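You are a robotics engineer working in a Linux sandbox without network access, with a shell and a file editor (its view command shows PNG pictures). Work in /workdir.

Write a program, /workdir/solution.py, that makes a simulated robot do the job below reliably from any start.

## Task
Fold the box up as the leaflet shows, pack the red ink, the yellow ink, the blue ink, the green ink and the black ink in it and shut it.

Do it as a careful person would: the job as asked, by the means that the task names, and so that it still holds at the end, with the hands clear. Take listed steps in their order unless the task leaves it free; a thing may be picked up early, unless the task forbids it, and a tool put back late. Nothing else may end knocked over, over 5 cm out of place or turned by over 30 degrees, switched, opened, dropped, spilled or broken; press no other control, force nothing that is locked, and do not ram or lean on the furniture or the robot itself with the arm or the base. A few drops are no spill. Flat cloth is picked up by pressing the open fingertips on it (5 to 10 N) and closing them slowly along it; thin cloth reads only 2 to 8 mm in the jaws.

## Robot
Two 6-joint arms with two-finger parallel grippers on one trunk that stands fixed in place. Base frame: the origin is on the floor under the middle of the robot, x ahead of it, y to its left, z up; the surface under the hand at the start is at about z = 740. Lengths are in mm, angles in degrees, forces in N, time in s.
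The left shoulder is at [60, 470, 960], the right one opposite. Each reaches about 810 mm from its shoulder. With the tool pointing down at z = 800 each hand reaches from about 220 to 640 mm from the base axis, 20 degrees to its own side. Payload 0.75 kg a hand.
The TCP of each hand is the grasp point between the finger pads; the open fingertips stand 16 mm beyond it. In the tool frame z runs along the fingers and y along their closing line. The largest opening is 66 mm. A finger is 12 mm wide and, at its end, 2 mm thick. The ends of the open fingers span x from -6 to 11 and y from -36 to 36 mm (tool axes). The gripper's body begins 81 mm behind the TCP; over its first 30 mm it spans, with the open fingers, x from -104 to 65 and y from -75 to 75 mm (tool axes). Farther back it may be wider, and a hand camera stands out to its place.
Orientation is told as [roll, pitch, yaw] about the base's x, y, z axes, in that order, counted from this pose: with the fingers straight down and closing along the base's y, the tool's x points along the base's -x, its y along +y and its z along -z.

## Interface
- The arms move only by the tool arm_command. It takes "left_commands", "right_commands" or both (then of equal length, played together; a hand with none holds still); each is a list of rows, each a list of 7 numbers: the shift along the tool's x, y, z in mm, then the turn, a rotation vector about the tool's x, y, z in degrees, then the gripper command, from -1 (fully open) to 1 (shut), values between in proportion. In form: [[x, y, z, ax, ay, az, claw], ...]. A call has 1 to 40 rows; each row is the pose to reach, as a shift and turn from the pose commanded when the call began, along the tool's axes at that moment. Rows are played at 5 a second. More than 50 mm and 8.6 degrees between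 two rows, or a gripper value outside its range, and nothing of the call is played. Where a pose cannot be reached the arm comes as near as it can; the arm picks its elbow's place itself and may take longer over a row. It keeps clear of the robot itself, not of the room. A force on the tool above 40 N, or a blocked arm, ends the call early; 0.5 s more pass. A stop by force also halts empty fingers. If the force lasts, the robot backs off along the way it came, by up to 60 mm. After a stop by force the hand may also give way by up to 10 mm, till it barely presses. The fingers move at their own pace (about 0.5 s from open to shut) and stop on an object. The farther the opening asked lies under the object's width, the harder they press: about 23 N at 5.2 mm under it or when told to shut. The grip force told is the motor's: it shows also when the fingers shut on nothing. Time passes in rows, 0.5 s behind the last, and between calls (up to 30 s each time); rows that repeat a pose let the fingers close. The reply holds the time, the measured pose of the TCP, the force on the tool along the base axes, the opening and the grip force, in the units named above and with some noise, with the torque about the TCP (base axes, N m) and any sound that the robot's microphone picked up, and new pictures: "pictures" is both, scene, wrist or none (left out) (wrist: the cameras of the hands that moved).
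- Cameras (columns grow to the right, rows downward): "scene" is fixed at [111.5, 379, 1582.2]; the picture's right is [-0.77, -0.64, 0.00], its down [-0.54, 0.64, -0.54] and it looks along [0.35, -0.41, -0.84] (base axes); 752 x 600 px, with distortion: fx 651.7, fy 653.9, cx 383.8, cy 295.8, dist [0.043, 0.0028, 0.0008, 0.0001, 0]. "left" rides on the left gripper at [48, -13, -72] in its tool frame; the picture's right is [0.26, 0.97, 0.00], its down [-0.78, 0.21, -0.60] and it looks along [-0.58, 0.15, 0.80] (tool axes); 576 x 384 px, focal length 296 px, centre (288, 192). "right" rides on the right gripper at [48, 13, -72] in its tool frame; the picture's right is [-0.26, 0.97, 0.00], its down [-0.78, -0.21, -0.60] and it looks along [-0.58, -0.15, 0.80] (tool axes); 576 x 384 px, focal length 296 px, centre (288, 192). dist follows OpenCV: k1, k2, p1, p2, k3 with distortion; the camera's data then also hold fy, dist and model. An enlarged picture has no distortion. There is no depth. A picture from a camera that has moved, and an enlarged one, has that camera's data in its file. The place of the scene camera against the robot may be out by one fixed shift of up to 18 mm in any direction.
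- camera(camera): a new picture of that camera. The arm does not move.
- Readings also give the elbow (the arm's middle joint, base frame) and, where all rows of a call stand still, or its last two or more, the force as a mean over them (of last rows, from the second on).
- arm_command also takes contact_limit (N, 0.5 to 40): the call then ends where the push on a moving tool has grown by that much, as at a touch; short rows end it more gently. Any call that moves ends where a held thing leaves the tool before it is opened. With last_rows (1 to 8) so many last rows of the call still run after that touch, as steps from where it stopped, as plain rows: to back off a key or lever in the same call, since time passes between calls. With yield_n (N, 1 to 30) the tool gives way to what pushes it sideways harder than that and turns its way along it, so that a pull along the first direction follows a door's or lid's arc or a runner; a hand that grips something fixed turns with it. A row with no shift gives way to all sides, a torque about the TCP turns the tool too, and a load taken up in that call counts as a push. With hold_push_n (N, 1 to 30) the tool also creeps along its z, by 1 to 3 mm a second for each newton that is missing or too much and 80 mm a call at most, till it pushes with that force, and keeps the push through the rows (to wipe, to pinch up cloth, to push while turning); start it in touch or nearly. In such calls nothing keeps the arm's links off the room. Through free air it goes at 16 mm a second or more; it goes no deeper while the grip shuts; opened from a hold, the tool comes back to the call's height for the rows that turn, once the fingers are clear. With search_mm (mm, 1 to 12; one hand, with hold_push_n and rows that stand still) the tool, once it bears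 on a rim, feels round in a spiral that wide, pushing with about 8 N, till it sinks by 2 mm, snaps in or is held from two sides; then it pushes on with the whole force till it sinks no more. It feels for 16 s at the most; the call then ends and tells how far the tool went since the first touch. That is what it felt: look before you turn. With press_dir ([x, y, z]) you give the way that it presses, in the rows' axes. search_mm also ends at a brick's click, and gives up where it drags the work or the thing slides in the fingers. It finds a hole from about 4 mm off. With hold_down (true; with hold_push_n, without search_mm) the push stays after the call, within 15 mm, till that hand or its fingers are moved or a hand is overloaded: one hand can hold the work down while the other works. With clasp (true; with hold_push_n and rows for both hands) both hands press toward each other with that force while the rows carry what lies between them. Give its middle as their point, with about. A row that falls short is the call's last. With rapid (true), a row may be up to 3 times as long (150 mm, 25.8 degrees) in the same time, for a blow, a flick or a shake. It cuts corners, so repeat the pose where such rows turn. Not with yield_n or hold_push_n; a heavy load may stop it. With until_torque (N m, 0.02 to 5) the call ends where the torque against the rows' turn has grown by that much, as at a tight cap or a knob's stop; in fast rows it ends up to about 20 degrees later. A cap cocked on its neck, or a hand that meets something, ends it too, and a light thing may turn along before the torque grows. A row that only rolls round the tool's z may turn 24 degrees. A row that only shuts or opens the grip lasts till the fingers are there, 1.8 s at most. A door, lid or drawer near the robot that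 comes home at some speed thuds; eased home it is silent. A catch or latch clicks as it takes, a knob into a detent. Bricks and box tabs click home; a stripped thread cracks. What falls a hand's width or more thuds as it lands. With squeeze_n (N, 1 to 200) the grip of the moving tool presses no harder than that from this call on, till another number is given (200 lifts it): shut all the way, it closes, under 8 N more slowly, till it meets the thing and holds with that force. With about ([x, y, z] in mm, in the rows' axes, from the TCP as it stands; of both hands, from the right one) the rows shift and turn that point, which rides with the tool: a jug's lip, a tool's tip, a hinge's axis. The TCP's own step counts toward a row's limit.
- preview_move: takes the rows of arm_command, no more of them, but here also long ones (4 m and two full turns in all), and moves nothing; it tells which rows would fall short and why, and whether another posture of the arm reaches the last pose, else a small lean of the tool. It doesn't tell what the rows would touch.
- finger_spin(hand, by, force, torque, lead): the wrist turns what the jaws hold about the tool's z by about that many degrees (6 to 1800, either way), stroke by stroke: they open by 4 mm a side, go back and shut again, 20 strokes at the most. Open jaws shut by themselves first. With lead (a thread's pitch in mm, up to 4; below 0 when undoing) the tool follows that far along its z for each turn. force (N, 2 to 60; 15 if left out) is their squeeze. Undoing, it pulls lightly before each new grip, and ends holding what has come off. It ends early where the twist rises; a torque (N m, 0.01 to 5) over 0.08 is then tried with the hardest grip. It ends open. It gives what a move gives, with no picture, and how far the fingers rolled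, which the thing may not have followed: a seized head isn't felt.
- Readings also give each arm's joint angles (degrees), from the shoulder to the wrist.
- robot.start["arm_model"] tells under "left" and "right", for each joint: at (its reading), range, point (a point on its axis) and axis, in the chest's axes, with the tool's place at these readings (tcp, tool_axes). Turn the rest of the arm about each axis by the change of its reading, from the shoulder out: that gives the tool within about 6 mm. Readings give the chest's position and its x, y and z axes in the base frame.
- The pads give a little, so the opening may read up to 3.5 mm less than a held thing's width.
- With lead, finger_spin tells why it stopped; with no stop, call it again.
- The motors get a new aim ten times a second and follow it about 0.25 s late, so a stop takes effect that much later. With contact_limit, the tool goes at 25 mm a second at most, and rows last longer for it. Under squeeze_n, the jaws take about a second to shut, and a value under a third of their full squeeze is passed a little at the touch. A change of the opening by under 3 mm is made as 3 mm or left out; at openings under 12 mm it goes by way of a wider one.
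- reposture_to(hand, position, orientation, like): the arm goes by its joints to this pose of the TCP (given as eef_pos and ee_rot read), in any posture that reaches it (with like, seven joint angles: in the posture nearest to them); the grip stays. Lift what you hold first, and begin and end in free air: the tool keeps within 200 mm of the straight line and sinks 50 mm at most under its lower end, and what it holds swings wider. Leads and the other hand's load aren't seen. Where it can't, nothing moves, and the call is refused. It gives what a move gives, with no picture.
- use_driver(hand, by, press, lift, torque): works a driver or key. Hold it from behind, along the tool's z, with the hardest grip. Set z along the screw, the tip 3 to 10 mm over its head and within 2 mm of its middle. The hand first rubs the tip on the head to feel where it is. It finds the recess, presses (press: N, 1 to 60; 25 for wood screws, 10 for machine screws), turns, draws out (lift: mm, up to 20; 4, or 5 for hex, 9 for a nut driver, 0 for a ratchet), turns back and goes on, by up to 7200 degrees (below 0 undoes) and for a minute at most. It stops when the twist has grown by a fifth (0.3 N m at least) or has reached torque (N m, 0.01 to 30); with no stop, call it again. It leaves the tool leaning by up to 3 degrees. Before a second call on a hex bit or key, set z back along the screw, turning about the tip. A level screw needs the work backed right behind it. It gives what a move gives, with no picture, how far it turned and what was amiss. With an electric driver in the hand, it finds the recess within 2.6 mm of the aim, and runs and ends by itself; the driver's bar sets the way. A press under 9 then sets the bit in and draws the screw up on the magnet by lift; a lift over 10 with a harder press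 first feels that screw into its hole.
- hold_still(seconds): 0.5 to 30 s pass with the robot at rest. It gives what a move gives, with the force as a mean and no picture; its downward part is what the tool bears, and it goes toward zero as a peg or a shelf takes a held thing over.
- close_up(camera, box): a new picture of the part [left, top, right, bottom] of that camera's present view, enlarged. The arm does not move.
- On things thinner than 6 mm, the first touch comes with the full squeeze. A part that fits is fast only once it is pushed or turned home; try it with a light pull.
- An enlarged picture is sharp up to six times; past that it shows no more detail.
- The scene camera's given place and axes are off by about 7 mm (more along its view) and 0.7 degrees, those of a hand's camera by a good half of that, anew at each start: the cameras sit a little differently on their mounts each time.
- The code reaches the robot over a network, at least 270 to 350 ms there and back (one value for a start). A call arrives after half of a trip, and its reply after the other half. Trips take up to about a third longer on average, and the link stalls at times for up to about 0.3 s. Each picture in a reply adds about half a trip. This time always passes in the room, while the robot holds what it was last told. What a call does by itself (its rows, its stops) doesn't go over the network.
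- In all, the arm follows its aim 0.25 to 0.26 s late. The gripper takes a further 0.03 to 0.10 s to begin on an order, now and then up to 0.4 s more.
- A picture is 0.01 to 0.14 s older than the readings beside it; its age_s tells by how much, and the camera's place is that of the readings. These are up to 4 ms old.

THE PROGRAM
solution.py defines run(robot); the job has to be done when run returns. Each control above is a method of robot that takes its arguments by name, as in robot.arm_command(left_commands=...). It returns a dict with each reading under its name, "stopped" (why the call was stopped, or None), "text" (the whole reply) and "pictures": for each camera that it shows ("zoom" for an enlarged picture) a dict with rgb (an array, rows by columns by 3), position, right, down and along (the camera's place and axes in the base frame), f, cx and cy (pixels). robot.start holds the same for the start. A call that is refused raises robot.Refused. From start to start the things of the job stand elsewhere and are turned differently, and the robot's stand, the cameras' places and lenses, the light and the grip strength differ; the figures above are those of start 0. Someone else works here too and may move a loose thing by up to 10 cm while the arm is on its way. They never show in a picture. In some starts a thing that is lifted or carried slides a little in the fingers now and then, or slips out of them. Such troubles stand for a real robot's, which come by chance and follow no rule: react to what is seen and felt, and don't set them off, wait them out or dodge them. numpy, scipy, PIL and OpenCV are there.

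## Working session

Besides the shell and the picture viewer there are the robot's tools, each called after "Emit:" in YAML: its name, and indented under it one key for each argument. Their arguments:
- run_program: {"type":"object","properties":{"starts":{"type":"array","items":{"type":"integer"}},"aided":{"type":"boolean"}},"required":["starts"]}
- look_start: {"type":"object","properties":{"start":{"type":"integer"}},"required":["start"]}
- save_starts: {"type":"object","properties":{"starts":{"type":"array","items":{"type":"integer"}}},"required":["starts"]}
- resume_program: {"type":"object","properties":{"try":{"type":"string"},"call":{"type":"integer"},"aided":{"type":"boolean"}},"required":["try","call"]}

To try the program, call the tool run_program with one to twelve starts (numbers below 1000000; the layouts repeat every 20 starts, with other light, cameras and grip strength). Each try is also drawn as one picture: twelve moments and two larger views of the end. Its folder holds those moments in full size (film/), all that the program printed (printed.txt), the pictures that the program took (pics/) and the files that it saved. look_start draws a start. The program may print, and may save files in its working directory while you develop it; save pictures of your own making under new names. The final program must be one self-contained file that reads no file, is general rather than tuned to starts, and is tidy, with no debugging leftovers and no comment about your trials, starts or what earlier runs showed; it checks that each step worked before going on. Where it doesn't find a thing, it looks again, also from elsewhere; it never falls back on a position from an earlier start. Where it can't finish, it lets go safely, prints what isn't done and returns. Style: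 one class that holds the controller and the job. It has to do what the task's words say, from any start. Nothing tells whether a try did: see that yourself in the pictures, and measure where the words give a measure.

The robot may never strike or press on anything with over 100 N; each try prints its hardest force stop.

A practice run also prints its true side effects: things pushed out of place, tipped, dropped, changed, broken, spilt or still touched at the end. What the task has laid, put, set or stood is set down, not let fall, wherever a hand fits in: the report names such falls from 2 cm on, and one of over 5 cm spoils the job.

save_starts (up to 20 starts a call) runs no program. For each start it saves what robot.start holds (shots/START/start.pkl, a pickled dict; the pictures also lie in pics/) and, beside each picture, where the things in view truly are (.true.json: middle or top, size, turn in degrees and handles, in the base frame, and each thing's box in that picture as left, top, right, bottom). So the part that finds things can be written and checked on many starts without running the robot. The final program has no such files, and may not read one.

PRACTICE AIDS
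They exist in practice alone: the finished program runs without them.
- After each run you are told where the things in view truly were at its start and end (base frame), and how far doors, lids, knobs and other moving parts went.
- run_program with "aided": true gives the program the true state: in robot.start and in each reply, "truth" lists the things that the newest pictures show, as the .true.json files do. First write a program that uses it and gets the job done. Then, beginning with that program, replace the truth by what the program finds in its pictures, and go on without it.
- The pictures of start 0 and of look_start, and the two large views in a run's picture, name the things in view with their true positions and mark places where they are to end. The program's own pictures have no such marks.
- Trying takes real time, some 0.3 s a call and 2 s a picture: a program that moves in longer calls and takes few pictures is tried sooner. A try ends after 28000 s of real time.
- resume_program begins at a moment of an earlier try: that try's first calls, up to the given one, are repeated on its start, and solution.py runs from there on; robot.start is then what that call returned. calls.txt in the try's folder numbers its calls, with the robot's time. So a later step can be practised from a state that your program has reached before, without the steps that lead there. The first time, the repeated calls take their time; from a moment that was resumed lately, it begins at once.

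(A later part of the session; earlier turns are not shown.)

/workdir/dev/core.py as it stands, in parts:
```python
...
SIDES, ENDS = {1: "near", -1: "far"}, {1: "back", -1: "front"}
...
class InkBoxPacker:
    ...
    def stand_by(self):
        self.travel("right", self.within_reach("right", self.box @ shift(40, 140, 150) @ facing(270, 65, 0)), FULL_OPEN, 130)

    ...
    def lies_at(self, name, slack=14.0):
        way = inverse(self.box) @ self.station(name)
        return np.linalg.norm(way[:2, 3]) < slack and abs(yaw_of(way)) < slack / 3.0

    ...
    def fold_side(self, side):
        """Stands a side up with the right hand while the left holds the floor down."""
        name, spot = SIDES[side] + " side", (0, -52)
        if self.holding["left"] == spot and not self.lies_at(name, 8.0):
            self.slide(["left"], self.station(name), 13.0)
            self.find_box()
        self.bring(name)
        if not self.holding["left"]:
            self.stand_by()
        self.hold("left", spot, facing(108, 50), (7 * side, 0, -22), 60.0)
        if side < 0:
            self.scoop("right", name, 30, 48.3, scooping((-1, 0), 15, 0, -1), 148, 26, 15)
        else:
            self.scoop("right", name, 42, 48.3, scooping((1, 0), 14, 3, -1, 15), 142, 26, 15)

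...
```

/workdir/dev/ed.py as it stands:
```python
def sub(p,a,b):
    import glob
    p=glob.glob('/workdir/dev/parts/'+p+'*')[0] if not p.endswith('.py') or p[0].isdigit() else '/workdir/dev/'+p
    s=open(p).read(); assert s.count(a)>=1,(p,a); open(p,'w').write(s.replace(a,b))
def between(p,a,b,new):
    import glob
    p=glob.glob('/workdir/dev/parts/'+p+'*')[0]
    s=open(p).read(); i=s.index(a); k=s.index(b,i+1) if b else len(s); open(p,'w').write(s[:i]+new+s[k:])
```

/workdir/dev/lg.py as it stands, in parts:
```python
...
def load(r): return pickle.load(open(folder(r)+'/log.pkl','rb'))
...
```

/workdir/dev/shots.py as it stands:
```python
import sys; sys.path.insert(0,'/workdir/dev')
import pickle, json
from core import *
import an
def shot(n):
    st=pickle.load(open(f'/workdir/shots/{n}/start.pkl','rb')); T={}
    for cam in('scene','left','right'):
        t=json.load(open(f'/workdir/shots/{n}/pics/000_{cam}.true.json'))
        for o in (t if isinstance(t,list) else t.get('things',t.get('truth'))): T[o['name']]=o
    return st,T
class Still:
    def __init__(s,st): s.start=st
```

```bash
cd /workdir/dev; cat parts/65_lid* parts/70_pack* 
```

```text
    # ---------------------------------------------------------------- folding the lid

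    def carry_box(self, goal, tilt=0.0):
        """The waypoint at which the left hand, pinching the front wall, has the box at this pose, tipped forward by `tilt`."""
        return Waypoint(goal @ hinge([0, -73, 0], 0, tilt) @ self.wall_grip, None, (0.0, 0.0, -5.0))

    def hold_tray(self):
        """Pinches the front wall with the left hand and draws the box to the station for the lid."""
        if self.holding["left"] != "wall":
            if self.angles.get("back wall", 0.0) < 15:
                self.stand_by()
            if not self.at_ease("left", self.straddle(-57, 10, 24).pose) and not self.lies_at("lid", 35.0) and len(self.packed) < len(INKS):
                self.drag(self.station("lid"), [{"right": (0, 20)}])
            self.travel("left", self.raised("left", self.straddle(-57, 10, 24).pose, 75), 24)
            self.check_box()
            self.move("left", self.straddle(-57, 58, 24), self.straddle(-57, 10, 24), step=10)
            self.holding["left"] = "wall"
            self.move("left", *[self.straddle(-67.5, 10, 0)] * 3, step=5)
            if not 4.0 < self.reading["left_opening"] < 15.0:
                raise GiveUp("the left hand has missed the front wall")
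            self.find_box()
        self.wall_grip = inverse(self.box) @ self.target("left")
        if not self.lies_at("lid", 8.0):
            self.move("left", self.carry_box(self.station("lid")), step=8)
            self.place_box(self.station("lid"))
            self.find_box()
            self.wall_grip = inverse(self.box) @ self.target("left")
        self.move("left", self.carry_box(self.box))

    def raise_lid(self):
        """Tips the tray so that the lid leaves the table, and sweeps the lid up from below."""
        def hook(angle, radius=200.0):
            c, s = np.cos(np.radians(angle)), np.sin(np.radians(angle))
            return self.at(shift(0, 71.5 + radius * c, radius * s) @ facing(270, np.interp(angle, [15, 100], [38, 72]), 0), 0.0)

        self.hold_tray()
        start = self.angles.get("back wall", 0.0)
        self.travel("right", self.box @ shift(0, 325, 40) @ facing(270, 38, 0), 0.0, 120 + 2 * start)
        if start < 15:
            self.move("left", self.carry_box(self.box, 19), step=6)
        self.move("right", self.at(shift(0, 310, 14) @ facing(270, 38, 0)), hook(4, 190), hook(12, 195), step=12)
        self.trace("right", "under")
        self.play({"left": self.plan("left", [self.carry_box(self.box)], 6), "right": self.plan("right", [hook(a) for a in (16, 20, 25)], 8)})
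        radius = 200.0 if self.angles.get("flap", 0.0) < 20 else 165.0
        self.move("right", *[hook(a, radius) for a in np.linspace(32, 100, 11)])
        self.trace("right", "100")
        self.wait(SETTING_TIME)
        self.move("right", *[hook(a, radius) for a in np.linspace(92, 45, 7)], hook(42, 260))
        self.angles.setdefault("lid", -1.0)
        self.find_box("back wall")

    def on_panel(self, name, angles, point, along, opening):
        """A waypoint with the fingers on either face of a panel, for the creases' angles."""
        panel = panel_poses({**self.angles, **angles})[name]
        return self.at(panel @ aim([*point, CARD / 2], [*along, 0], UP), opening)

    def pinch_panel(self, name, point):
        """Takes a panel of the raised lid between the right hand's fingers, coming from beyond the flap."""
        self.hold_tray()
        self.swing("right", point(self.angles.get(name, 0.0), 44, -80 if "wing" in name else -45).pose, 44)
        self.check_box()
        start = self.angles.get(name, 0.0)
        self.move("right", point(start, 44, -20), point(start, 44), step=14)
        self.grip("right", 0, 4)
        self.trace("right", "gripped")
        return start

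    def fold_wing(self, side):
        """Pinches a wing of the raised lid and turns it about its crease."""
        name, top = SIDES[side] + " wing", 156.0

        def point(angle, opening, depth=19.0):
            lean = np.radians(30.0 * angle / top)
            way = np.array([-side * np.sin(lean), -np.cos(lean)])
            wall = self.angles["back wall"] + (side < 0) * np.interp(angle, [85, top], [0, 18])
            return self.on_panel(name, {name: angle, "back wall": wall}, [side * 110, 220] + (depth - 19.0) * way, way, opening)

        start = self.pinch_panel(name, point)
        self.move("right", *[point(a, 0) for a in np.linspace(10, top, 15) if a > start])
        self.trace("right", "top")
        self.wait(SETTING_TIME + 5)
        self.move("right", *[point(a, 0) for a in np.linspace(top - 10, 90, 5)])
        self.move("right", point(90, 20), point(90, 20), point(90, 20, -80), step=16)
        self.angles[name] = 85.0
        self.find_box("back wall", name)

    def fold_flap(self):
        """Pinches the flap and turns it about its crease while the lid sinks back."""
        top = 125.0

        def point(angle, opening, depth=20.0, wall=None):
            if wall is None:
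                wall = np.interp(angle, [self.angles.get("flap", 0.0), top], [self.angles["back wall"], 18.0])
            return self.on_panel("flap", {"flap": angle, "back wall": wall}, [0, 294 - depth], [0, -1], opening)

        start = self.pinch_panel("flap", point)
        self.move("right", *[point(a, 0) for a in np.linspace(10, top, 13) if a > start])
        self.trace("right", "top")
        self.wait(SETTING_TIME + 5)
        self.move("right", *[point(a, 0, wall=w) for a, w in np.linspace((top - 10, 22), (72, 45), 5)])
        self.move("right", point(72, 24, wall=45), point(72, 24, wall=45), point(72, 24, -40, 45), step=16)
        self.angles["flap"] = 70.0
        self.find_box("back wall", "flap")

    # ---------------------------------------------------------------- moving the inks

    def pot_grips(self, hand, spot, tree, opening):
        """For each lean of the hand, the roomiest pose that holds a pot standing on `spot`, and its room."""
        shape, grips = hand_shape(opening), {}
        outward = np.degrees(np.arctan2(*(spot - self.shoulder[hand])[1::-1]))
        for lean in (0, 10, 20, 30, 35, 40, 45, 50):
            for swivel in range(-90, 91, 10):
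                grip = shift(*spot + 7 * UP) @ facing(outward + swivel, 90 - lean)
                if self.at_ease(hand, grip) and self.at_ease(hand, shift(z=65) @ grip):
                    room = clearance(tree, grip, shape, 10.0) - 0.02 * abs(swivel) - 0.06 * lean
                    if room > grips.get(lean, (-9,))[0]:
                        grips[lean] = room, grip
        return grips

    def plan_carry(self, colour, goal):
        """The room, the hand and the two poses that are best for taking a pot to a goal; None if no hand reaches both."""
        tree, options = self.obstacles(colour), []
        for hand in HANDS:
            take, put = self.pot_grips(hand, self.inks[colour], tree, 56.0), self.pot_grips(hand, goal, tree, 50.0)
            options += [(min(take[lean][0], put[lean][0]) - 3.0 * (hand == "right"), hand, take[lean][1], put[lean][1]) for lean in take if lean in put]
        return max(options, key=lambda option: option[0], default=None)

    def has_pot(self, hand):
        return 30.0 < self.reading[hand + "_opening"] < 47.0

    def set_down(self, hand, put):
        self.move(hand, shift(z=18) @ put, step=14)
        self.move(hand, put, step=7)
        self.grip(hand, 50, 3)
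        self.move(hand, shift(z=30) @ put, self.rise(hand, 75), step=14)

    def look_at_pot(self, hand, colour, grip):
        """Looks at a pot from above its grip, and from elsewhere if it is not seen there. Tells how far it was from its known place."""
        known, above = self.inks[colour], self.raised(hand, grip @ shift(z=-75), 75)
        self.travel(hand, above, FULL_OPEN, 95)
        self.wait(0.5)
        if colour not in self.note_inks([self.hand_view(hand)]):
            self.survey_inks([colour])
            self.park(OTHER[hand])
            self.travel(hand, above, FULL_OPEN)
        return np.linalg.norm(self.inks[colour] - known)

    def carrying_path(self, start, goal):
        """The fingertips' places from over one spot to over another: low over the table, and high from well before the box on."""
        places = np.linspace(start, goal, 25)
        x, y, _ = apply(inverse(self.box), places).T
        distance = np.hypot(np.maximum(np.abs(x) - 93, 0), np.maximum(-73 - y, 0))
        high = ramp(distance, POT_RADIUS + 70, POT_RADIUS + 30) * bool(self.angles)
        places[:, 2] = self.table + 7 + LOW_CARRY + (HIGH_CARRY - LOW_CARRY) * high
        return places

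    def carry(self, colour, goal):
        """Takes a pot to a goal."""
        for _ in range(3):
            plan = self.plan_carry(colour, goal)
            if plan is None:
                raise OutOfReach(f"no hand reaches both the {colour} ink and its place")
            _, hand, take, put = plan
            self.log("carry", colour, hand, round(plan[0], 1), take[:3, 3], put[:3, 3], take[:3, 2])
            self.park(OTHER[hand])
            if self.look_at_pot(hand, colour, take) < 10.0:
                break
        else:
            raise GiveUp(f"the {colour} ink is not where it was seen")
        take[:2, 3] = self.inks[colour][:2]
        path = self.carrying_path(take[:3, 3], put[:3, 3])
        over_take, over_put = pose(take[:3, :3], path[0]), pose(put[:3, :3], path[-1])
        opening = FULL_OPEN if clearance(self.obstacles(colour), take, hand_shape(FULL_OPEN), 9.0) > 6.0 else 55.0
        self.move(hand, Waypoint(shift(z=12) @ over_take, opening), shift(z=30) @ take, take, step=12)
        self.grip(hand, 0, 5)
        self.trace(hand, "took")
        try:
            if not self.has_pot(hand):
                raise GiveUp(f"the {colour} ink was missed")
            self.move(hand, over_take, step=12)
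            self.glide(hand, path[1:-1], over_put)
            self.check_arrival(hand)
            if not self.has_pot(hand):
                raise GiveUp(f"the {colour} ink has slipped")
            self.set_down(hand, put)
        except GiveUp:
            if self.has_pot(hand):
                self.move(hand, self.rise(hand, 7 + HIGH_CARRY), self.raised(hand, take, 7 + HIGH_CARRY), step=14)
                self.set_down(hand, take)
            raise
        self.inks[colour] = goal
        self.look_at_pot(hand, colour, put)

    def room_map(self):
        """For each place on the table map, how far a pot there would stand from where the box and the fingers must go."""
        def distance(shapes):
            zone = np.ones(TABLE_MAP.shape[:2], np.uint8)
            for box, outline in shapes:
                cells = (apply(box, np.c_[outline, 0 * outline[:, 0]]) - TABLE_MAP[0, 0])[:, 1::-1] / MAP_STEP
                cv2.fillPoly(zone, [np.round(cells).astype(np.int32)], 0)
            return MAP_STEP * cv2.distanceTransform(zone, cv2.DIST_L2, 5) - POT_RADIUS

        outlines = {"near side": np.maximum(OUTLINE, [-112, -999]), "roll": PANELS["floor"][3], "lid": PANELS["floor"][3]}
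        stations = [(self.station(name), outlines.get(name, OUTLINE)) for name in STATIONS]
        return np.minimum(distance(stations) - 24.0, distance([(blend(self.box, stations[0][0], s), OUTLINE) for s in np.linspace(0, 1, 9)]) - 3.0)

    def in_the_way(self, colour):
        """Whether a pot stands where the box is to be folded."""
        row, column = np.clip((self.inks[colour] - TABLE_MAP[0, 0])[:2] / MAP_STEP, 0, np.array(self.bare.shape) - 1).astype(int)
        return self.room_map()[row, column] < 0

    def put_aside(self, colour):
        """Moves a pot to a bare place on the table, out of the way."""
        free = (cv2.distanceTransform(self.bare, cv2.DIST_L2, 5) * MAP_STEP > POT_RADIUS + 9) & (self.room_map() > 6)
        places = TABLE_MAP[free & (TABLE_MAP[..., 0] > 240) & (TABLE_MAP[..., 0] < 590) & (TABLE_MAP[..., 1] > 0)] + self.table * UP
        spacing = cKDTree([spot for other, spot in self.inks.items() if other != colour]).query(places)[0]
        cost = np.linalg.norm(places - self.inks[colour], axis=1) + 0.3 * np.abs(places[:, 1] - 110) + 8.0 * np.maximum(72 - spacing, 0)
        cost[spacing < 50] = np.inf
        while np.isfinite(cost).any():
            place = places[cost.argmin()]
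            if self.plan_carry(colour, place):
                return self.carry(colour, place)
            cost[np.linalg.norm(places - place, axis=1) < 40] = np.inf
        raise GiveUp(f"there is no free place for the {colour} ink")

    def seat(self, colour):
        """The place in the box nearest to a pot's own at which it clears the pots that are in."""
        own = np.array([*SEATS[INKS.index(colour)], CARD])
        places = block((-56, -34, CARD), (56, 40, CARD), 2.0)
        cost = np.linalg.norm(places - own, axis=1)
        for other in self.packed:
            cost += 4.0 * np.maximum(2 * POT_RADIUS + 6 - np.linalg.norm(apply(self.box, places) - self.inks[other], axis=1), 0)
        return apply(self.box, places[cost.argmin()])

    def pack(self, colour):
        """Puts a pot on its seat in the box."""
        if self.holding["left"] or not self.lies_at("lid", 25.0):
            self.park("right")
            self.hold_tray()
            self.let_go("left")
            self.travel("left", self.box @ shift(0, -70, 130) @ facing(90, 65), FULL_OPEN)
            self.find_box()
        self.carry(colour, self.seat(colour))
        self.find_box()
        miss = np.linalg.norm(self.inks[colour] - self.seat(colour))
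        self.log("packed", colour, miss)
        if self.in_box(self.inks[colour]) and miss < (12.0 if len(self.packed) < 4 else 20.0):
            self.packed.add(colour)
```

```bash
cd /workdir/dev; cat parts/75_shut* parts/90_job* tail.py; cat dry.py; cat dall; cat harness.py
```

```text
    # ---------------------------------------------------------------- shutting

    def behind_lid(self, wall, lid, gap=0.0, push=0.0, stance=None):
        """A waypoint with the right hand's upper fingertip behind the lid; a stance gives its distance from the crease, its dip and opening."""
        radius, dip, opening = stance or [np.interp(wall + lid, [42, 96, 154], row) for row in ((116, 75, 48), (22, 35, 47), (36, 60, 64))]
        panel = panel_poses({"back wall": wall, "lid": lid})["lid"]
        tip = apply(panel, [0, 119.5 + radius, -gap - 1.0])
        return self.at(shift(*tip) @ facing(270, dip, 90) @ shift(y=-opening / 2), opening, push * panel[:3, 2])

    def in_front(self, y, z, push=0.0):
        """A waypoint with the left hand's fingertips side by side, pointing at the box's front."""
        return self.at(shift(0, y, z) @ facing(90, 36, 0), 50.0, (0, push, 0))

    def lid_slope(self):
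        """How far the lid has turned from lying flat on the table; 180 is shut."""
        return self.angles.get("back wall", 0.0) + self.angles.get("lid", 0.0)

    def set_ajar(self):
        """Pushes the back wall upright and the lid most of the way over with the right hand, while the left backs the box."""
        wall, lid = self.angles["back wall"], min(self.angles["lid"], 56.0)
        stance = (25, 35, 36) if lid > 25 else None
        start = self.behind_lid(wall, lid, 25 if stance else 16, stance=stance or (170, 22, 36))
        self.travel("left", self.in_front(-115, 60).pose, 50.0)
        self.park("right")
        self.travel("right", start.pose, start.opening)
        self.check_box()
        if self.lid_slope() < 150:
            self.move("left", self.in_front(-88, 38), self.in_front(-76.5, 38), step=10)
        self.move("right", self.behind_lid(wall, lid, 10, 0, stance), self.behind_lid(min(wall + 6, 88), lid, 0, 0, stance), step=12)
        upright = max(lid, 8.0)
        self.move("right", *[self.behind_lid(*w, 0, 0, stance) for w in np.linspace((min(wall + 12, 88), lid), (88, upright), 8)], step=16)
        self.trace("right", "up")
        self.move("right", *[self.behind_lid(88, a, 0, 3) for a in np.linspace(upright, 65, 6)[1:]], step=8)
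        self.trace("right", "ajar")
        self.angles.update({"back wall": 87.0, "lid": max(self.lid_slope() - 87.0, 63.0)})

    def lift_flap(self):
        """Lifts a flap that hangs outside the front wall, and the lid with it, on the left hand's lower finger."""
        def spatula(y, z):
            return self.at(shift(0, y, z) @ facing(90, 24, -90) @ shift(y=-FULL_OPEN / 2), FULL_OPEN)

        self.travel("left", spatula(-125, 50).pose, FULL_OPEN)
        self.move("left", spatula(-112, 22), spatula(-80, 22), step=12)
        self.move("left", spatula(-77, 30), spatula(-76, 56), spatula(-70, 82), step=5)
        self.trace("left", "lifted")
        self.wait(2)
        self.move("left", spatula(-125, 82), step=12)
        self.travel("left", self.in_front(-115, 70).pose, 50.0)
        self.find_box("lid", "flap")

    def tuck_flap(self):
        """Bends the flap of the ajar lid in with the left hand and follows it down behind the front wall. Tells whether it went in."""
        def on_flap(lid, flap, gap=0.0, push=0.0):
            _, y, z = apply(panel_poses({"back wall": 87.0, "lid": lid, "flap": flap})["flap"], [0, 284.0, -gap - 2.0])
            return self.in_front(y, max(z, 57.0), push)

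        lid, flap = self.lid_slope() - 87.0, np.clip(self.angles["flap"], 50, 80)
        self.move("left", self.in_front(-105, 55), self.in_front(-110, 90), on_flap(lid, flap, 16), on_flap(lid, flap, 2), step=14)
        self.trace("left", "at flap")
        self.move("left", on_flap(lid + 1, 90, 0, 4), on_flap(lid + 3, 112, 0, 5), step=4)
        self.trace("left", "bent")
        for y, z, lower in ((-53, 68, 70), (-57, 55, 79)):
            z = min(z, self.target("left")[2, 3] - self.table)
            self.play({"left": self.plan("left", [self.in_front(y, z, 4)], 4), "right": self.plan("right", [self.behind_lid(88, lower, 0, 3)], 4)})
            self.trace("left", f"tuck {lower}")
        height = self.where("left")[2, 3] - self.table
        self.move("left", self.in_front(-105, 88), step=10)
        self.trace("left", "off")
        self.angles.update({"back wall": 87.0, "lid": 80.0, "flap": 90.0})
        self.find_box("flap")
        return height < 65.0 and self.angles["flap"] > 72.0

    def shut(self):
        """Sets the lid ajar, tucks its flap in and presses it down."""
        if not self.lies_at("lid", 35.0) and self.lid_slope() < 125:
            self.hold_tray()
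        self.set_ajar()
        self.find_box()
        for _ in range(3):
            if self.lid_slope() > 160:
                self.lift_flap()
            if self.tuck_flap():
                break
            self.move("right", self.behind_lid(88, 62), step=6)
            self.angles["flap"] = 65.0
            self.find_box("lid", "flap")
        else:
            raise GiveUp("the flap does not go in")
        self.move("right", self.behind_lid(88, 90, 0, 9), step=4)
        self.trace("right", "down")
        self.wait(5)
        self.move("right", *[self.behind_lid(88, 90, gap, 0, (48, 47, FULL_OPEN)) for gap in (0, 0, 15)], self.rise("right", 140))
        self.move("left", self.in_front(-130, 130))
        self.wait(3)
        self.angles.update({"back wall": 88.0, "lid": 92.0, "flap": 88.0})
        self.find_box("lid")
        if self.lid_slope() < 160:
            self.wait(5)
            self.angles.update({"back wall": 52.0, "lid": 52.0, "flap": 60.0})
            self.find_box("back wall", "lid")

    # ---------------------------------------------------------------- the job

    def open_steps(self):
        """The steps that are still to do, in the leaflet's order: what each is, and the method and arguments that do it."""
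        angle = lambda name: self.angles.get(name, 0.0)
        if not self.set_creases:
            if angle("front wall") < 10:
                yield from ((f"put the {colour} ink aside", self.put_aside, colour) for colour in INKS if self.in_the_way(colour))
                for side in (-1, 1):
                    wall = SIDES[side] + " side"
                    if angle(wall) < 60:
                        yield f"stand the {wall} up", self.fold_side, side
                    elif angle(wall) < 79.5 and not any("ear" in name for name in self.angles) and self.tries[f"fold the {wall} further"] < 2:
                        yield f"fold the {wall} further", self.fold_side, side
                for side in (1, -1):
                    wall = SIDES[side] + " side"
                    yield from ((f"fold the {SIDES[side]} {ENDS[end]} ear in", self.fold_ear, side, end)
                                for end in (side, -side) if angle(f"{SIDES[side]} {ENDS[end]} ear") < 70)
                    if angle(wall) < 78 and self.tries[f"straighten the {wall}"] < 2:
                        yield f"straighten the {wall}", self.nudge_side, side
            if angle("front wall") < 33:
                yield "raise the front wall", self.raise_front
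            yield "roll the front wall in till it clicks", self.roll_front
        if angle("lid") < 25:
            wings = [side for side in (1, -1) if angle(SIDES[side] + " wing") < 72]
            if angle("back wall") < (36 if wings else 20):
                yield "raise the back wall", self.raise_lid
            yield from ((f"fold the {SIDES[side]} wing in", self.fold_wing, side) for side in wings)
            if angle("flap") < 55:
                yield "fold the flap", self.fold_flap
        yield from ((f"pack the {colour} ink", self.pack, colour) for colour in INKS if colour not in self.packed)
        if self.lid_slope() < 174:
            yield "shut the lid", self.shut

    def free_hands(self):
        """Opens both hands a little and lifts them off whatever they touch."""
        for hand in HANDS:
            for opening in (26.0, 45.0, FULL_OPEN):
                try:
                    self.move(hand, self.target(hand))
                    self.grip(hand, max(opening, self.opening[hand], self.reading[hand + "_opening"] + 8), 4)
                    self.move(hand, self.rise(hand, 150), step=12)
                    self.anchor(hand)
                    break
                except (GiveUp, self.robot.Refused):
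                    continue
            self.holding[hand] = None

    def take_stock(self):
        """Finds the box, its creases and the pots again after a step went wrong."""
        self.free_hands()
        for hand in HANDS:
            self.park(hand)
        loose = [name for name in CREASES if name in self.angles and name not in self.set_creases]
        for hand, y in (("left", -170), ("right", 200)):
            self.travel(hand, self.within_reach(hand, self.box @ shift(0, y, 245) @ facing(90 * np.sign(-y), 80)), FULL_OPEN)
        self.find_box(*loose)
        self.note_inks([self.hand_view("left"), self.scene_view()])

    def work(self):
        for hand in HANDS:
            self.anchor(hand)
            self.park(hand)
        self.calibrate()
        self.find_leaflet(self.scene_view())
        self.survey_inks()
        self.carry_on()

    def carry_on(self):
        troubled = False
        while True:
            what, method, *arguments = ("find the box again", self.take_stock) if troubled else next(self.open_steps(), (None, None))
            if what is None:
                return
            self.tries[what] += 1
            if self.tries[what] > (25 if troubled else 6):
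                raise GiveUp(f"could not {what}")
            self.begin(what)
            try:
                method(*arguments)
                troubled = False
            except (GiveUp, self.robot.Refused) as trouble:
                print(f"Trying to {what}: {trouble}")
                troubled = True

    def run(self):
        try:
            self.work()
        except (GiveUp, self.robot.Refused) as reason:
            left = [step[0] for step in self.open_steps()] if len(self.inks) == len(INKS) else ["the whole job"]
            print(f"Stopped: {reason}. Not done: {'; '.join(left)}.")
        self.free_hands()
        for hand in HANDS:
            with suppress(GiveUp, self.robot.Refused):
                self.park(hand)


def run(robot):
    InkBoxPacker(robot).run()
import sys; sys.path.insert(0,'/workdir/dev')
import shots, geom
from geom import cloud, body, forearm, Mock
from core import *
ns={'__name__':'sol','RESUME':None}; exec(open('/workdir/dev/core.py').read()+open('/workdir/dev/harness.py').read(),ns); Dev=ns['Dev']
NOM={'side':82,'ear':84,'front wall':46,'back wall':44,'wing':85,'flap':70,'lid':93}
LEAF=[(630,96),(606,40),(614,0),(610,0),(590,44),(638,0),(586,88),(648,16),(636,46),(634,-6),(636,116),(580,52),(598,24),(566,-70),(622,-12),(566,-105),(624,36),(630,-102),(632,18),(592,65)]
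def dry(n,verbose=False,until=None):
    st,T=shots.shot(n); m=Mock(None,st); spy=ns['Spy'](m); j=Dev(spy); m.j=j; j.dry=True; worst={}; at={}; out=[]
    ns['print']=(lambda *a,**k: out.append(' '.join(map(str,a))))
    j.box=pose(turn(2,T['box']['yaw']),[*T['box']['centre'][:2],740])
    inks={c:np.array([*T[c+' ink']['centre'][:2],740.]) for c in INKS if c+' ink' in T}
    for k,c in enumerate(INKS): inks.setdefault(c,np.array([250.+60*k,max(p[1] for p in inks.values())+0,740]))
    j.inks=inks; X,Y=TABLE_MAP[...,0],TABLE_MAP[...,1]; j.bare=((X>250)&(X<600)&(Y<max(105,max(p[1] for p in inks.values())+30))).astype(np.uint8)
    j.leaflet=LEAF[n]
    def find_box(*names):
        m.t+=5
        for k in names:
            if k=='back wall' and 'flap' in names: j.angles[k]=30
            elif k=='flap' and j.angles.get('lid',0)>70: j.angles[k]=90
            elif k=='front wall' and j.clicks: j.angles[k]=90
            else: j.angles[k]=next(v for w,v in NOM.items() if k.endswith(w))
        return 0
    j.find_box=find_box; j.look_at_pot=lambda hand,c,grip:(j.travel(hand, j.raised(hand, grip @ shift(z=-75), 75), FULL_OPEN, 80),0)[1]; j.has_pot=lambda h:True
    rep=m.reply
    def reply():
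        r=rep()
        if j.holding['left']=='wall': r['left_opening']=9; r['text']='heard: click, click' if not j.set_creases else ''
        return r
    m.reply=reply
    def view_blank(hand,*a):
        j.hand_view=lambda h:{}; j.fit_camera=lambda *a:(0,0,0); Dev.view_blank(j,hand,*a)
    play=Dev.play; cache={}
    def chk(plans,**k):
        N=max(map(len,plans.values())); prev=dict(j.goal); free=sys._getframe(1).f_code.co_name=='swing'
        key=(j.box.tobytes(),str(j.angles),str(j.inks))
        if key not in cache:
            saved=j.inks; j.inks={}; cache.clear(); cache[key]=j.obstacles(); j.inks=saved
        for i in range(0,N):
            C={};w={}
            for h in HANDS:
                q,o=plans[h][min(i,len(plans[h])-1)][:2] if h in plans else (j.goal[h],j.opening[h])
                M=j.hand_at(h,q); C[h]=apply(M,cloud(h,o)); F=forearm(j,h,q)
                if h in plans:
                    a=geom.env_clear(C[h],LEAF[n][0]); b=geom.env_clear(F,LEAF[n][0])
                    w[h[0]+'plat']=min(a[0],b[0]-40)+10; w[h[0]+'leaf']=min(geom.env_clear(np.vstack([C[h][C[h][:,1]<LEAF[n][1]+10],[[0,0,900]]]),LEAF[n][0])[1],b[1]-40)+15; B=apply(M,body(h,o)); w[h[0]+'low']=B[:,2].min()-740+5
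                    z=C[h][(C[h][:,1]>25)]; 
                    pots=[p for c,p in j.inks.items() if c not in spy.tag and c not in j.packed]
                    if pots: w[h[0]+'pots']=12+min(np.linalg.norm(np.maximum(np.c_[np.linalg.norm(C[h][:,:2]-p[:2],axis=1)-21,C[h][:,2]-761],0),axis=1).min() for p in pots)
                    w[h[0]+'q5']=abs(q[4])+8; w[h[0]+'dq']=35-abs(q-prev[h]).max(); prev[h]=q
                    if free: w[h[0]+'free']=cache[key].query(C[h],distance_upper_bound=40)[0].min()+5
            w['hands']=cKDTree(C['left']).query(C['right'],distance_upper_bound=50)[0].min()
            W=worst.setdefault(spy.tag,{})
            for k_,v in w.items():
                if v<W.get(k_,1e9): W[k_]=v; hh='left' if k_[0]=='l' else 'right' if k_[0]=='r' else list(plans)[0]; at[spy.tag,k_]=apply(inverse(j.box),j.hand_at(hh,prev[hh])[:3,3]).round().astype(int).tolist()
        return play(j,plans,**k)
    j.play=chk; ns['STOP']=until; j.take_stock=lambda: (_ for _ in ()).throw(KeyboardInterrupt)
    try:
        spy.tag='cal'
        for h in HANDS: j.park(h)
        for h in HANDS:
            for l in BLANK_LOOKOUTS: view_blank(h,*l)
            j.park(h)
        spy.tag='survey'
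        for hand,x,y,az in INK_LOOKOUTS: j.park(OTHER[hand]); j.travel(hand,pose(None,[x,y,970.])@facing(az,65),FULL_OPEN)
        j.carry_on()
        if 'x' in sys.argv:
            spy.tag='again'; j.angles.update({'back wall':52,'lid':51,'flap':64}); j.park('left'); j.park('right'); j.set_ajar(); print([j.goal[h].round() for h in HANDS])
            spy.tag='lift'; j.lift_flap(); print(j.goal['left'].round())
            spy.tag='stock'
            for hand, y in (("left", -170), ("right", 200)): j.park(hand); j.travel(hand, j.within_reach(hand, j.box @ shift(0, y, 245) @ facing(90 * np.sign(-y), 80)), FULL_OPEN)
    except KeyboardInterrupt: pass
    except Exception:
        import traceback; print(spy.tag,traceback.format_exc()[-600:])
    print('#',n,'time',round(m.t),[l for l in out if 'Trying' in l],[l.split('carry')[1][:70] for l in out if 'carry' in l and float(l.split()[4])<4])
    if verbose: print('\n'.join(out))
    for t,w in worst.items():
        s=' '.join(f'{k}={v:.0f}'+str(at[t,k]).replace(' ','') for k,v in w.items() if v<20)
        if s: print('   ',t,s)
if __name__=='__main__':
    for n in eval(sys.argv[1]): dry(n,'v' in sys.argv[2:],next((a[2:] for a in sys.argv[2:] if a.startswith('u=')),None))
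cd /workdir/dev; (python dry.py "range(0,20,2)" > /tmp/d1 2>&1 &  python dry.py "range(1,20,2)" > /tmp/d2 2>&1; wait); cat /tmp/d1 /tmp/d2 | grep -v "side up hands=1[789][^ ]*$\|front ear in hands=1[67][^ ]*$\|rlow=20[^ ]*$" | cut -c1-330


import pickle, traceback, time, os
np.set_printoptions(precision=1, suppress=True, linewidth=250)
NAMES = {'box front wall': 'front wall', 'box wall top': 'wall top', 'box inner wall': 'inner wall', 'box back wall': 'back wall', 'box lid': 'lid', 'box lid flap': 'flap'}
for a, b in (('right', 'near'), ('left', 'far')):
    NAMES.update({f'box {a} side': f'{b} side', f'box {a} front ear': f'{b} front ear', f'box {a} back ear': f'{b} back ear', f'box {a} lid wing': f'{b} wing'})
SHORT = {n: ''.join(w[0] for w in n.split()) for n in CREASES}; SHORT.update({'lid': 'lid', 'flap': 'flap', 'near wing': 'nW', 'far wing': 'fW'})
class Spy:
    def __init__(s, robot, n0=0):
        s._r = robot; s.start = robot.start; s.Refused = robot.Refused; s.n = n0; s.log = []; s.fits = []; s.truth = {}; s.tag = ''; s.job = None; s.shown = {}; s.npic = 0
        s.note('start', {}, robot.start)
    def note(s, name, kw, r):
        for t in r.get('truth', []) or []: s.truth[t['name']] = dict(t, n=s.n)
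        if name != 'start':
            for c, p in (r.get('pictures') or {}).items(): p['index'] = s.npic; p['n'] = s.n; s.npic += 1
        e = {k: v for k, v in r.items() if k != 'text'}; e['pictures'] = {c: {k: v for k, v in p.items() if k != 'rgb'} for c, p in (r.get('pictures') or {}).items()}
        extra = [l[:110] for l in r['text'].split('\n') if l and not l.startswith(('time_s', 'left_', 'right_', 'chest', 'left joints', 'right joints')) and 'times; it has' not in l and not l.startswith('stops so far')]
        if extra and name not in ('start', 'camera', 'close_up'): print('   !', s.n, extra)
        e.update(tag=s.tag, call=name, n=s.n, extra=extra)
        j = s.job
        if j is not None: e.update(state=pickle.dumps({k: v for k, v in j.__dict__.items() if k not in ('robot', 'bare', 'reading', 'scene') and not callable(v)}))
        s.log.append(e)
    def __getattr__(s, name):
        f = getattr(s._r, name)
        def call(**kw):
            r = f(**kw); s.n += 1; s.note(name, kw, r); return r
        return call
class Dev(InkBoxPacker):
    dry = False; fix = np.eye(4)
    def ck(s, name=None):
        if s.dry: return
        d = {k: v for k, v in s.__dict__.items() if k != 'robot' and not callable(v)}; d['reading'] = {k: v for k, v in s.reading.items() if k != 'pictures'}
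        d['bare'] = np.packbits(s.bare)
        pickle.dump((s.robot.n, d, s.robot.truth), open(f'ck_{name or s.robot.n}.pkl', 'wb'))
    def begin(s, what):
        s.robot.tag = what; s.ck(); print('==', s.robot.n, 't%.0f' % s.reading['time_s'], what)
        s.robot.troubles = getattr(s.robot.job, '_tr', 0) + (what == 'find the box again'); s._tr = s.robot.troubles
        if STOP and what.startswith(STOP) or s._tr > MAXTR or s.reading['time_s'] > MAXT: raise KeyboardInterrupt
    def log(s, *a):
        print('  ', s.robot.n, *a)
    def true_box(s):
        b = s.robot.truth['box']; return s.fix @ pose(turn(2, b['yaw']), [*b['centre'][:2], 740])
    def true_angles(s): return {NAMES[k]: t['now'] for k, t in s.robot.truth.items() if k in NAMES}
    def ang(s):
        out = []
        for n, a in s.true_angles().items():
            if abs(a - s.robot.shown.get(n, 0)) >= 2.5: out.append(f"{SHORT[n]}={a:.0f}"); s.robot.shown[n] = a
        return ' '.join(out)
    def trace(s, hand, note, frame=np.eye(4), attitude=np.eye(4)):
        if s.dry: return
        aided = 'box' in s.robot.truth
        B = s.true_box() if aided else s.box; W = inverse(frame) @ inverse(B) @ s.where(hand) @ inverse(attitude); d = inverse(s.box) @ B
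        print('  ', s.robot.n, note, W[:3, 3].round().astype(int), 'F', ((B @ frame)[:3, :3].T @ s.reading[hand + '_force']).round().astype(int), s.ang(), 'd(%.0f %.0f %.0f)' % (d[0, 3], d[1, 3], yaw_of(d)),
              'op%.0f/%.0f' % (s.reading[hand + '_opening'], s.reading[hand + '_finger_force']) if s.opening[hand] < 65 else '')
    def fit_box(s, views, box, angles, creases):
        out = InkBoxPacker.fit_box(s, views, box, angles, creases)
        if not getattr(s, 'noted', False):
            s.robot.fits.append(dict(n=s.robot.n, tag=s.robot.tag, views=[{k: v for k, v in w.items() if k not in ('rgb', 'level', 'clues')} for w in views], box=box, angles=dict(angles), creases=creases,
                set_creases=set(s.set_creases), out=out, truth=(s.true_box(), s.true_angles()) if 'box' in s.robot.truth else None))
        s.noted = True
        return out
    def log_box(s, box, angles, share, names):
        s.noted = False; text = ' '.join(f"{SHORT[n]}:{angles.get(n, 0):.0f}" for n in names); bad = False
        if 'box' in s.robot.truth:
            d = inverse(s.true_box()) @ box; A = s.true_angles(); bad = np.linalg.norm(d[:2, 3]) > 5 or abs(yaw_of(d)) > 2.5
            wrong = {n: angles.get(n, 0) - a for n, a in A.items() if abs(angles.get(n, 0) - a) > (5 if n in names or n == 'back wall' else 10)}
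            bad |= any(abs(e) > 12 for e in wrong.values())
            text += ' e(%.0f %.0f %.0f) ' % (d[0, 3], d[1, 3], yaw_of(d)) + ' '.join(f"{SHORT[n]}{e:+.0f}" for n, e in wrong.items()) + ' | ' + s.ang() + (' tilt %d' % s.robot.truth['box']['tilt'] if s.robot.truth['box']['tilt'] else '')
        print('  ', s.robot.n, 'VISION' if bad else 'see', 'q%.2f' % share, '(%.0f %.0f %.0f)' % (box[0, 3], box[1, 3], yaw_of(box) % 360), text)
    def calibrate(s):
        InkBoxPacker.calibrate(s); s.noted = False
        if 'box' in s.robot.truth: s.fix = shift(*(s.box[:3, 3] - s.true_box()[:3, 3])); print('fix', s.fix[:3, 3], 'yaw %.1f' % yaw_of(inverse(s.true_box()) @ s.box))
    def note_inks(s, views):
        seen = InkBoxPacker.note_inks(s, views); T = s.robot.truth
        print('  ', s.robot.n, 'inks', ' '.join(c + str(s.inks[c][:2].round().astype(int)) + ('e%.0f' % np.linalg.norm((s.inks[c] - apply(s.fix, T[c + ' ink']['centre']))[:2]) if c + ' ink' in T else '') for c in INKS if c in seen))
        return seen
def revive(robot, blob):
    n, d, truth = pickle.loads(blob)
    spy = Spy(robot, n); job = Dev.__new__(Dev); job.__dict__.update(d); job.robot = spy; spy.truth = dict(truth, **spy.truth)
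    job.tries = Counter()
    job.bare = np.unpackbits(job.bare)[:TABLE_MAP[..., 0].size].reshape(TABLE_MAP.shape[:2])
    return job
def run(robot):
    job = revive(robot, RESUME) if RESUME else Dev(Spy(robot))
    job.robot.job = job; job._tr = 0
    try: experiment(job)
    except KeyboardInterrupt: pass
    except Exception: print(traceback.format_exc()[-1500:])
    finally:
        pickle.dump((job.robot.log, job.robot.fits), open('log.pkl', 'wb')); job.ck('end'); print('END t%.0f' % job.reading['time_s'], job.robot.n)
STOP = None; MAXTR = 7; MAXT = 2600
def experiment(s):
    if RESUME: s.work = s.carry_on
    s.run()
```

```bash
cd /workdir/dev; cat build.py; time ./dall
```

```text
"""build.py [final | dev | EXP.py [RUNDIR CKNAME]]"""
import sys,glob,pickle,os,re
os.chdir('/workdir/dev')
core=''.join(open(f).read() for f in sorted(glob.glob('parts/*.py')))
open('core.py','w').write(core)
if len(sys.argv)>1 and sys.argv[1]=='final':
    lines=[l for l in core.split('\n') if not re.match(r'\s*self\.(trace|log|log_box|begin|ck)\(',l)]
    open('../solution.py','w').write('\n'.join(lines)+open('tail.py').read())
elif len(sys.argv)>1:
    res=None
    if len(sys.argv)>2:
        r,st=(sys.argv[2].split('_')+['*'])[:2]
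        d=sorted(glob.glob(f'/workdir/runs/{int(r):03d}_start{st}'))[0]; name=sys.argv[3]
        if os.path.exists(f'{d}/ck_{name}.pkl'): res=open(f'{d}/ck_{name}.pkl','rb').read()
        else:
            _,D,_=pickle.load(open(f'{d}/ck_end.pkl','rb')); L=pickle.load(open(d+'/log.pkl','rb'))[0]; n=int(name); T={}
            for e in L:
                if e['n']<=n:
                    for t in e.get('truth') or []: T[t['name']]=dict(t,n=e['n'])
                    if 'left_eef_pos' in e: D['reading']={k:v for k,v in e.items() if k not in('pictures','truth','state')}
                    if 'state' in e: D.update(pickle.loads(e['state']))
            res=pickle.dumps((n,D,T))
        print('resume',os.path.basename(d),'call',pickle.loads(res)[0])
    open('../solution.py','w').write(core+open('harness.py').read()+f'\nRESUME={res!r}\n'+('' if sys.argv[1]=='dev' else open(sys.argv[1]).read()))
# 0 time 1125 [] [' green left -0.5 [456. 235. 747.] [407.2 -53.8 750. ] [ 0.3 -0.2 -0.9]', ' black left 0.0 [619. 200. 747.] [366.  -81.1 750. ] [ 0.3 -0.1 -0.9]']
    stand the near side up hands=8[25,23,128]
# 2 time 1153 [] [' green left -0.5 [444. 155. 747.] [407.2 -53.8 750. ] [ 0.3 -0.2 -0.9]']
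    stand the near side up hands=8[25,23,128]
# 4 time 1139 [] [' black left 0.0 [390.  72. 747.] [366.  -81.1 750. ] [ 0.2 -0.3 -0.9]']
    stand the near side up hands=8[25,23,128]
# 6 time 1131 [] [' black left 0.0 [572. 141. 747.] [366.  -81.1 750. ] [ 0.3 -0.2 -0.9]']
    stand the near side up hands=8[25,23,128]
# 8 time 1142 [] [' green left -0.5 [540.  88. 747.] [407.2 -53.8 750. ] [ 0.3 -0.2 -0.9]', ' black left 0.0 [483. 190. 747.] [366.  -81.1 750. ] [ 0.3 -0.2 -0.9]']
    stand the near side up hands=8[25,23,128]
# 10 time 1160 [] [' black left 0.0 [516. 154. 747.] [366.  -81.1 750. ] [ 0.3 -0.2 -0.9]']
    stand the near side up hands=8[25,23,128]
# 12 time 1143 [] [' green left -0.5 [289. 195. 747.] [407.2 -53.8 750. ] [ 0.1 -0.3 -0.9]', ' black left 0.0 [390. 164. 747.] [366.  -81.1 750. ] [ 0.3 -0.2 -0.9]']
    stand the near side up hands=8[25,23,128]
    pack the red ink lplat=19[83,-126,7]
# 14 time 1169 [] [' green left -0.5 [593. 135. 747.] [407.2 -53.8 750. ] [ 0.3 -0.2 -0.9]', ' black right 3.7 [333.  57. 747.] [366.  -81.1 750. ] [ 0.1  0.2 -1. ]']
    stand the near side up hands=8[25,23,128]
# 16 time 1184 [] [' blue right 2.5 [562.   2. 747.] [322.8 -53.8 750. ] [ 0.4  0.3 -0.9]', ' black left 0.0 [349. 105. 747.] [366.  -81.1 750. ] [ 0.2 -0.3 -0.9]']
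    stand the near side up hands=8[25,23,128]
# 18 time 1157 [] [' green left -0.5 [410. 166. 747.] [407.2 -53.8 750. ] [ 0.3 -0.2 -0.9]', ' black right 3.7 [319.  94. 747.] [366.  -81.1 750. ] [ 0.1  0.2 -1. ]']
    stand the near side up hands=8[25,23,128]
# 1 time 1146 [] [' red left -0.2 [642. 124. 747.] [ 322.8 -108.3  750. ] [ 0.5 -0.3 -0.8', ' green right 2.2 [318. 143. 747.] [407.2 -53.8 750. ] [ 0.2  0.5 -0.9]', ' black left 0.0 [478. 125. 747.] [366.  -81.1 750. ] [ 0.3 -0.2 -0.9]']
    stand the near side up hands=8[25,23,128]
# 3 time 1165 [] [' green right 0.6 [496.  52. 747.] [407.2 -53.8 750. ] [ 0.2  0.5 -0.9]', ' black left 0.0 [607. 144. 747.] [366.  -81.1 750. ] [ 0.3 -0.2 -0.9]']
    stand the near side up hands=8[25,23,128]
# 5 time 1180 [] [' green right 2.3 [360. 119. 747.] [407.2 -53.8 750. ] [ 0.2  0.4 -0.9]', ' black left 0.0 [519.  68. 747.] [366.  -81.1 750. ] [ 0.3 -0.2 -0.9]']
    stand the near side up hands=8[25,23,128]
# 7 time 1132 [] [' green left -1.6 [654.  96. 747.] [407.2 -53.8 750. ] [ 0.5 -0.3 -0.8]', ' black right 3.7 [309.  82. 747.] [366.  -81.1 750. ] [ 0.1  0.2 -1. ]']
    stand the near side up hands=8[25,23,128]
# 9 time 1163 [] [' green right 2.3 [392. 104. 747.] [407.2 -53.8 750. ] [ 0.3  0.4 -0.9]', ' black left 0.0 [520.  98. 747.] [366.  -81.1 750. ] [ 0.3 -0.2 -0.9]']
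    stand the near side up hands=8[25,23,128]
    fold the near back ear in lpots=18[-30,-160,5]
    fold the near front ear in lpots=18[-30,-160,5] hands=16[56,-92,23]
    fold the far front ear in lpots=18[-30,-160,5]
# 11 time 1113 [] [' green left -0.5 [403. 196. 747.] [407.2 -53.8 750. ] [ 0.3 -0.2 -0.9]', ' black left 0.0 [490. 200. 747.] [366.  -81.1 750. ] [ 0.3 -0.2 -0.9]']
    stand the near side up hands=8[25,23,128]
# 13 time 1171 [] [' green right -2.4 [601. -33. 747.] [407.2 -53.8 750. ] [ 0.4  0.4 -0.8', ' black right 3.7 [347.  57. 747.] [366.  -81.1 750. ] [ 0.1  0.2 -1. ]']
    stand the near side up hands=8[25,23,128]
    pack the green ink rleaf=-30[-236,-47,7] rfree=8[-208,-15,80]
# 15 time 1198 [] [' black left 0.0 [438.  50. 747.] [366.  -81.1 750. ] [ 0.2 -0.3 -0.9]']
    put the black ink aside lpots=17[-122,-295,7]
    stand the near side up hands=8[25,23,128]
    fold the near back ear in lpots=18[-30,-160,5]
    fold the near front ear in lpots=18[-30,-160,5] hands=16[56,-92,23]
    fold the far front ear in lpots=18[-30,-160,5]
# 17 time 1186 [] [' black left -0.3 [568.   2. 747.] [366.  -81.1 750. ] [ 0.4 -0.3 -0.9]']
    cal rdq=13[83,63,106]
    stand the near side up hands=8[25,23,128]
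# 19 time 1214 [] [' green right 2.3 [300. 179. 747.] [407.2 -53.8 750. ] [ 0.2  0.5 -0.9]', ' black left -0.3 [560.   4. 747.] [366.  -81.1 750. ] [ 0.4 -0.3 -0.9]']
    stand the near side up hands=8[25,23,128]
    fold the near back ear in lpots=18[-30,-160,5]
    fold the near front ear in lpots=18[-30,-160,5] hands=16[56,-92,23]
    fold the far front ear in lpots=18[-30,-160,5]
real	1m55.556s
user	3m42.255s
sys	0m0.176s
```

```bash
cd /workdir/dev; python - <<'E'
from ed import *
sub('60','''        name, spot = SIDES[side] + " side", (0, -52)
        if self.holding["left"] == spot and not self.lies_at(name, 8.0):''','''        name, spot = SIDES[side] + " side", (0, -52)
        self.stand_by()
        if self.holding["left"] == spot and not self.lies_at(name, 8.0):''')
E
python build.py dev; python dry.py [11,13]; cat geom.py | head -60; ls ../shots/13 ../shots/13/pics
```

```text
# 11 time 1116 [] [' green left -0.5 [403. 196. 747.] [407.2 -53.8 750. ] [ 0.3 -0.2 -0.9]', ' black left 0.0 [490. 200. 747.] [366.  -81.1 750. ] [ 0.3 -0.2 -0.9]']
    fold the near front ear in hands=16[56,-92,23]
    raise the back wall rlow=20[0,261,13]
# 13 time 1174 [] [' green right -2.4 [601. -33. 747.] [407.2 -53.8 750. ] [ 0.4  0.4 -0.8', ' black right 3.7 [347.  57. 747.] [366.  -81.1 750. ] [ 0.1  0.2 -1. ]']
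    fold the near front ear in hands=16[56,-92,23]
    raise the back wall rlow=20[0,261,13]
    pack the green ink rleaf=-30[-236,-47,7] rfree=8[-208,-15,80]
import sys; sys.path.insert(0,'/workdir/dev')
from core import *
from scipy.spatial import cKDTree
def boxpts(x,y,z,st=9):
    g=[np.linspace(a,b,max(2,int(abs(b-a)/st)+1)) for a,b in (x,y,z)]
    P=np.stack(np.meshgrid(*g,indexing='ij'),-1); m=np.ones(P.shape[:3],bool); m[1:-1,1:-1,1:-1]=False
    return P[m]
def finger(o,s,b0=0):
    P=[]
    for b in np.r_[0,3,6,np.arange(10,76,6.5)]:
        if b<b0: continue
        for x in np.linspace(-4.8-.33*b,4.8+.36*min(b,68),2+int(b/12)):
            P+=[(x,s*(o/2+.09*b),-b),(x,s*(o/2+2.7+.33*min(b,65)),-b)]
    return np.array(P)
_c={}
def body(h,o):
    k=(h,round(o))
    if k not in _c:
        cy=-14 if h=='left' else 14
        _c[k]=np.vstack([boxpts((-24,20),(-75,75),(-125,-97)),boxpts((-28,24),(-26,26),(-150,-125)),boxpts((-32,28),(-36,36),(-235,-150),14),
          boxpts((-107,-60),(-24,24),(-152,-108)),boxpts((-60,-24),(-15,15),(-140,-115)),boxpts((42,64),(cy-11,cy+11),(-108,-84)),boxpts((20,42),(cy-4,cy+4),(-112,-98))]+
          [boxpts((-22,20),(s*(o/2+3),s*(o/2+22)),(-97,-75)) for s in(-1,1)])
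    return _c[k]
def cloud(h,o,b0=0): return np.vstack([body(h,o),finger(o,1,b0),finger(o,-1,b0)])
def forearm(j,h,q):
    e,w,_=j.links(h,q); return e+(w-e)*np.linspace(0,1,10)[:,None]
def env_clear(P,xl=565):
    plat=np.linalg.norm(np.maximum(np.c_[P[:,0]-182,P[:,2]-835,800-P[:,2]],0),axis=1)
    leaf=-(P[:,0]-xl)*np.cos(np.radians(25))+(P[:,2]-740)*np.sin(np.radians(25))
    return plat.min(),leaf.min()
class Mock:
    class Refused(Exception): pass
    def __init__(s,job,start): s.j=job; s.start=start; s.t=0; s.worst={}
    def reply(s):
        j=s.j; r=dict(stopped=None,text='',time_s=s.t,pictures={})
        for h in HANDS:
            M=j.links(h,j.goal[h])[2]; r[h+'_eef_pos']=M[:3,3]; r[h+'_ee_rot']=Rotation.from_matrix(M[:3,:3]@np.diag([-1.,1,-1])).as_euler('xyz',degrees=True)
            q=j.goal[h]*JOINT_SIGN[h]; r[h+'_joint angles']=[q[0],q[1],0,*q[2:]]; r[h+'_force']=np.zeros(3); r[h+'_opening']=j.opening[h]; r[h+'_finger_force']=0
        return r
    def arm_command(s,**k):
        for key in ('left_commands','right_commands'):
            if key in k:
                R=[np.eye(4)]+[small_pose(np.array(r[:6])) for r in k[key]]
                for a,b in zip(R,R[1:]):
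                    w=inverse(a)@b
                    if np.linalg.norm(w[:3,3])>50 or np.linalg.norm(rotation_vector(w))>8.6: print('ROW LIMIT',key,np.linalg.norm(w[:3,3]),np.linalg.norm(rotation_vector(w)))
        s.t+=.9+.2*len(k.get('left_commands',k.get('right_commands'))); return s.reply()
    def hold_still(s,seconds): s.t+=seconds+.4; return s.reply()
    def reposture_to(s,**k): s.t+=2; return s.reply()
def dry(xl):
    import pickle
    ns={'__name__':'sol'}; exec(open('/workdir/solution.py').read(),ns)
    Dev=ns['Dev']; n,d,truth=pickle.loads(ns['RESUME']); j=Dev.__new__(Dev); j.__dict__.update(d); j.__dict__.setdefault('force',{h:np.zeros(3) for h in HANDS}); j.__dict__.setdefault('angles',{})
    m=Mock(j,dict(j.reading,pictures={},text='')); spy=ns['Spy'](m,n); spy.truth=truth; j.robot=spy; spy.job=j
    Dev.snap=lambda *a,**k: None; Dev.hand_view=lambda *a,**k: None; Dev.show=lambda *a,**k: None; Dev.ck=lambda *a,**k: None; j.dry=True
    play=Dev.play; worst={}; at={}
    def chk(s,plans,**k):
        n=max(map(len,plans.values())); prev=dict(s.goal)
        for i in range(n):
            C={};w={}
../shots/13:
pics
start.pkl

../shots/13/pics:
000_left.json
000_left.png
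000_left.true.json
000_right.json
000_right.png
000_right.true.json
000_scene.json
000_scene.png
000_scene.true.json
```

```bash
cd /workdir/dev; python - <<'E'
import json
for t in json.load(open('../shots/13/pics/000_scene.true.json')):
    print(t) if isinstance(t,dict) and ('ink' in t['name'] or 'leaf' in t['name'] or t['name']=='box') else None
E
ls /workdir/runs | tail -30; /workdir/pr 52_13 2>/dev/null | head -50
```

```text
039_start11
040_start11
041_start11
042_start11
043_start11
044_start11
045_start11
046_start11
047_start0
047_start11
047_start13
047_start17
047_start19
047_start5
048_start0
049_start0
050_start0
051_start0
052_start1
052_start10
052_start14
052_start15
052_start16
052_start2
052_start3
052_start4
052_start6
052_start7
052_start8
052_start9
```

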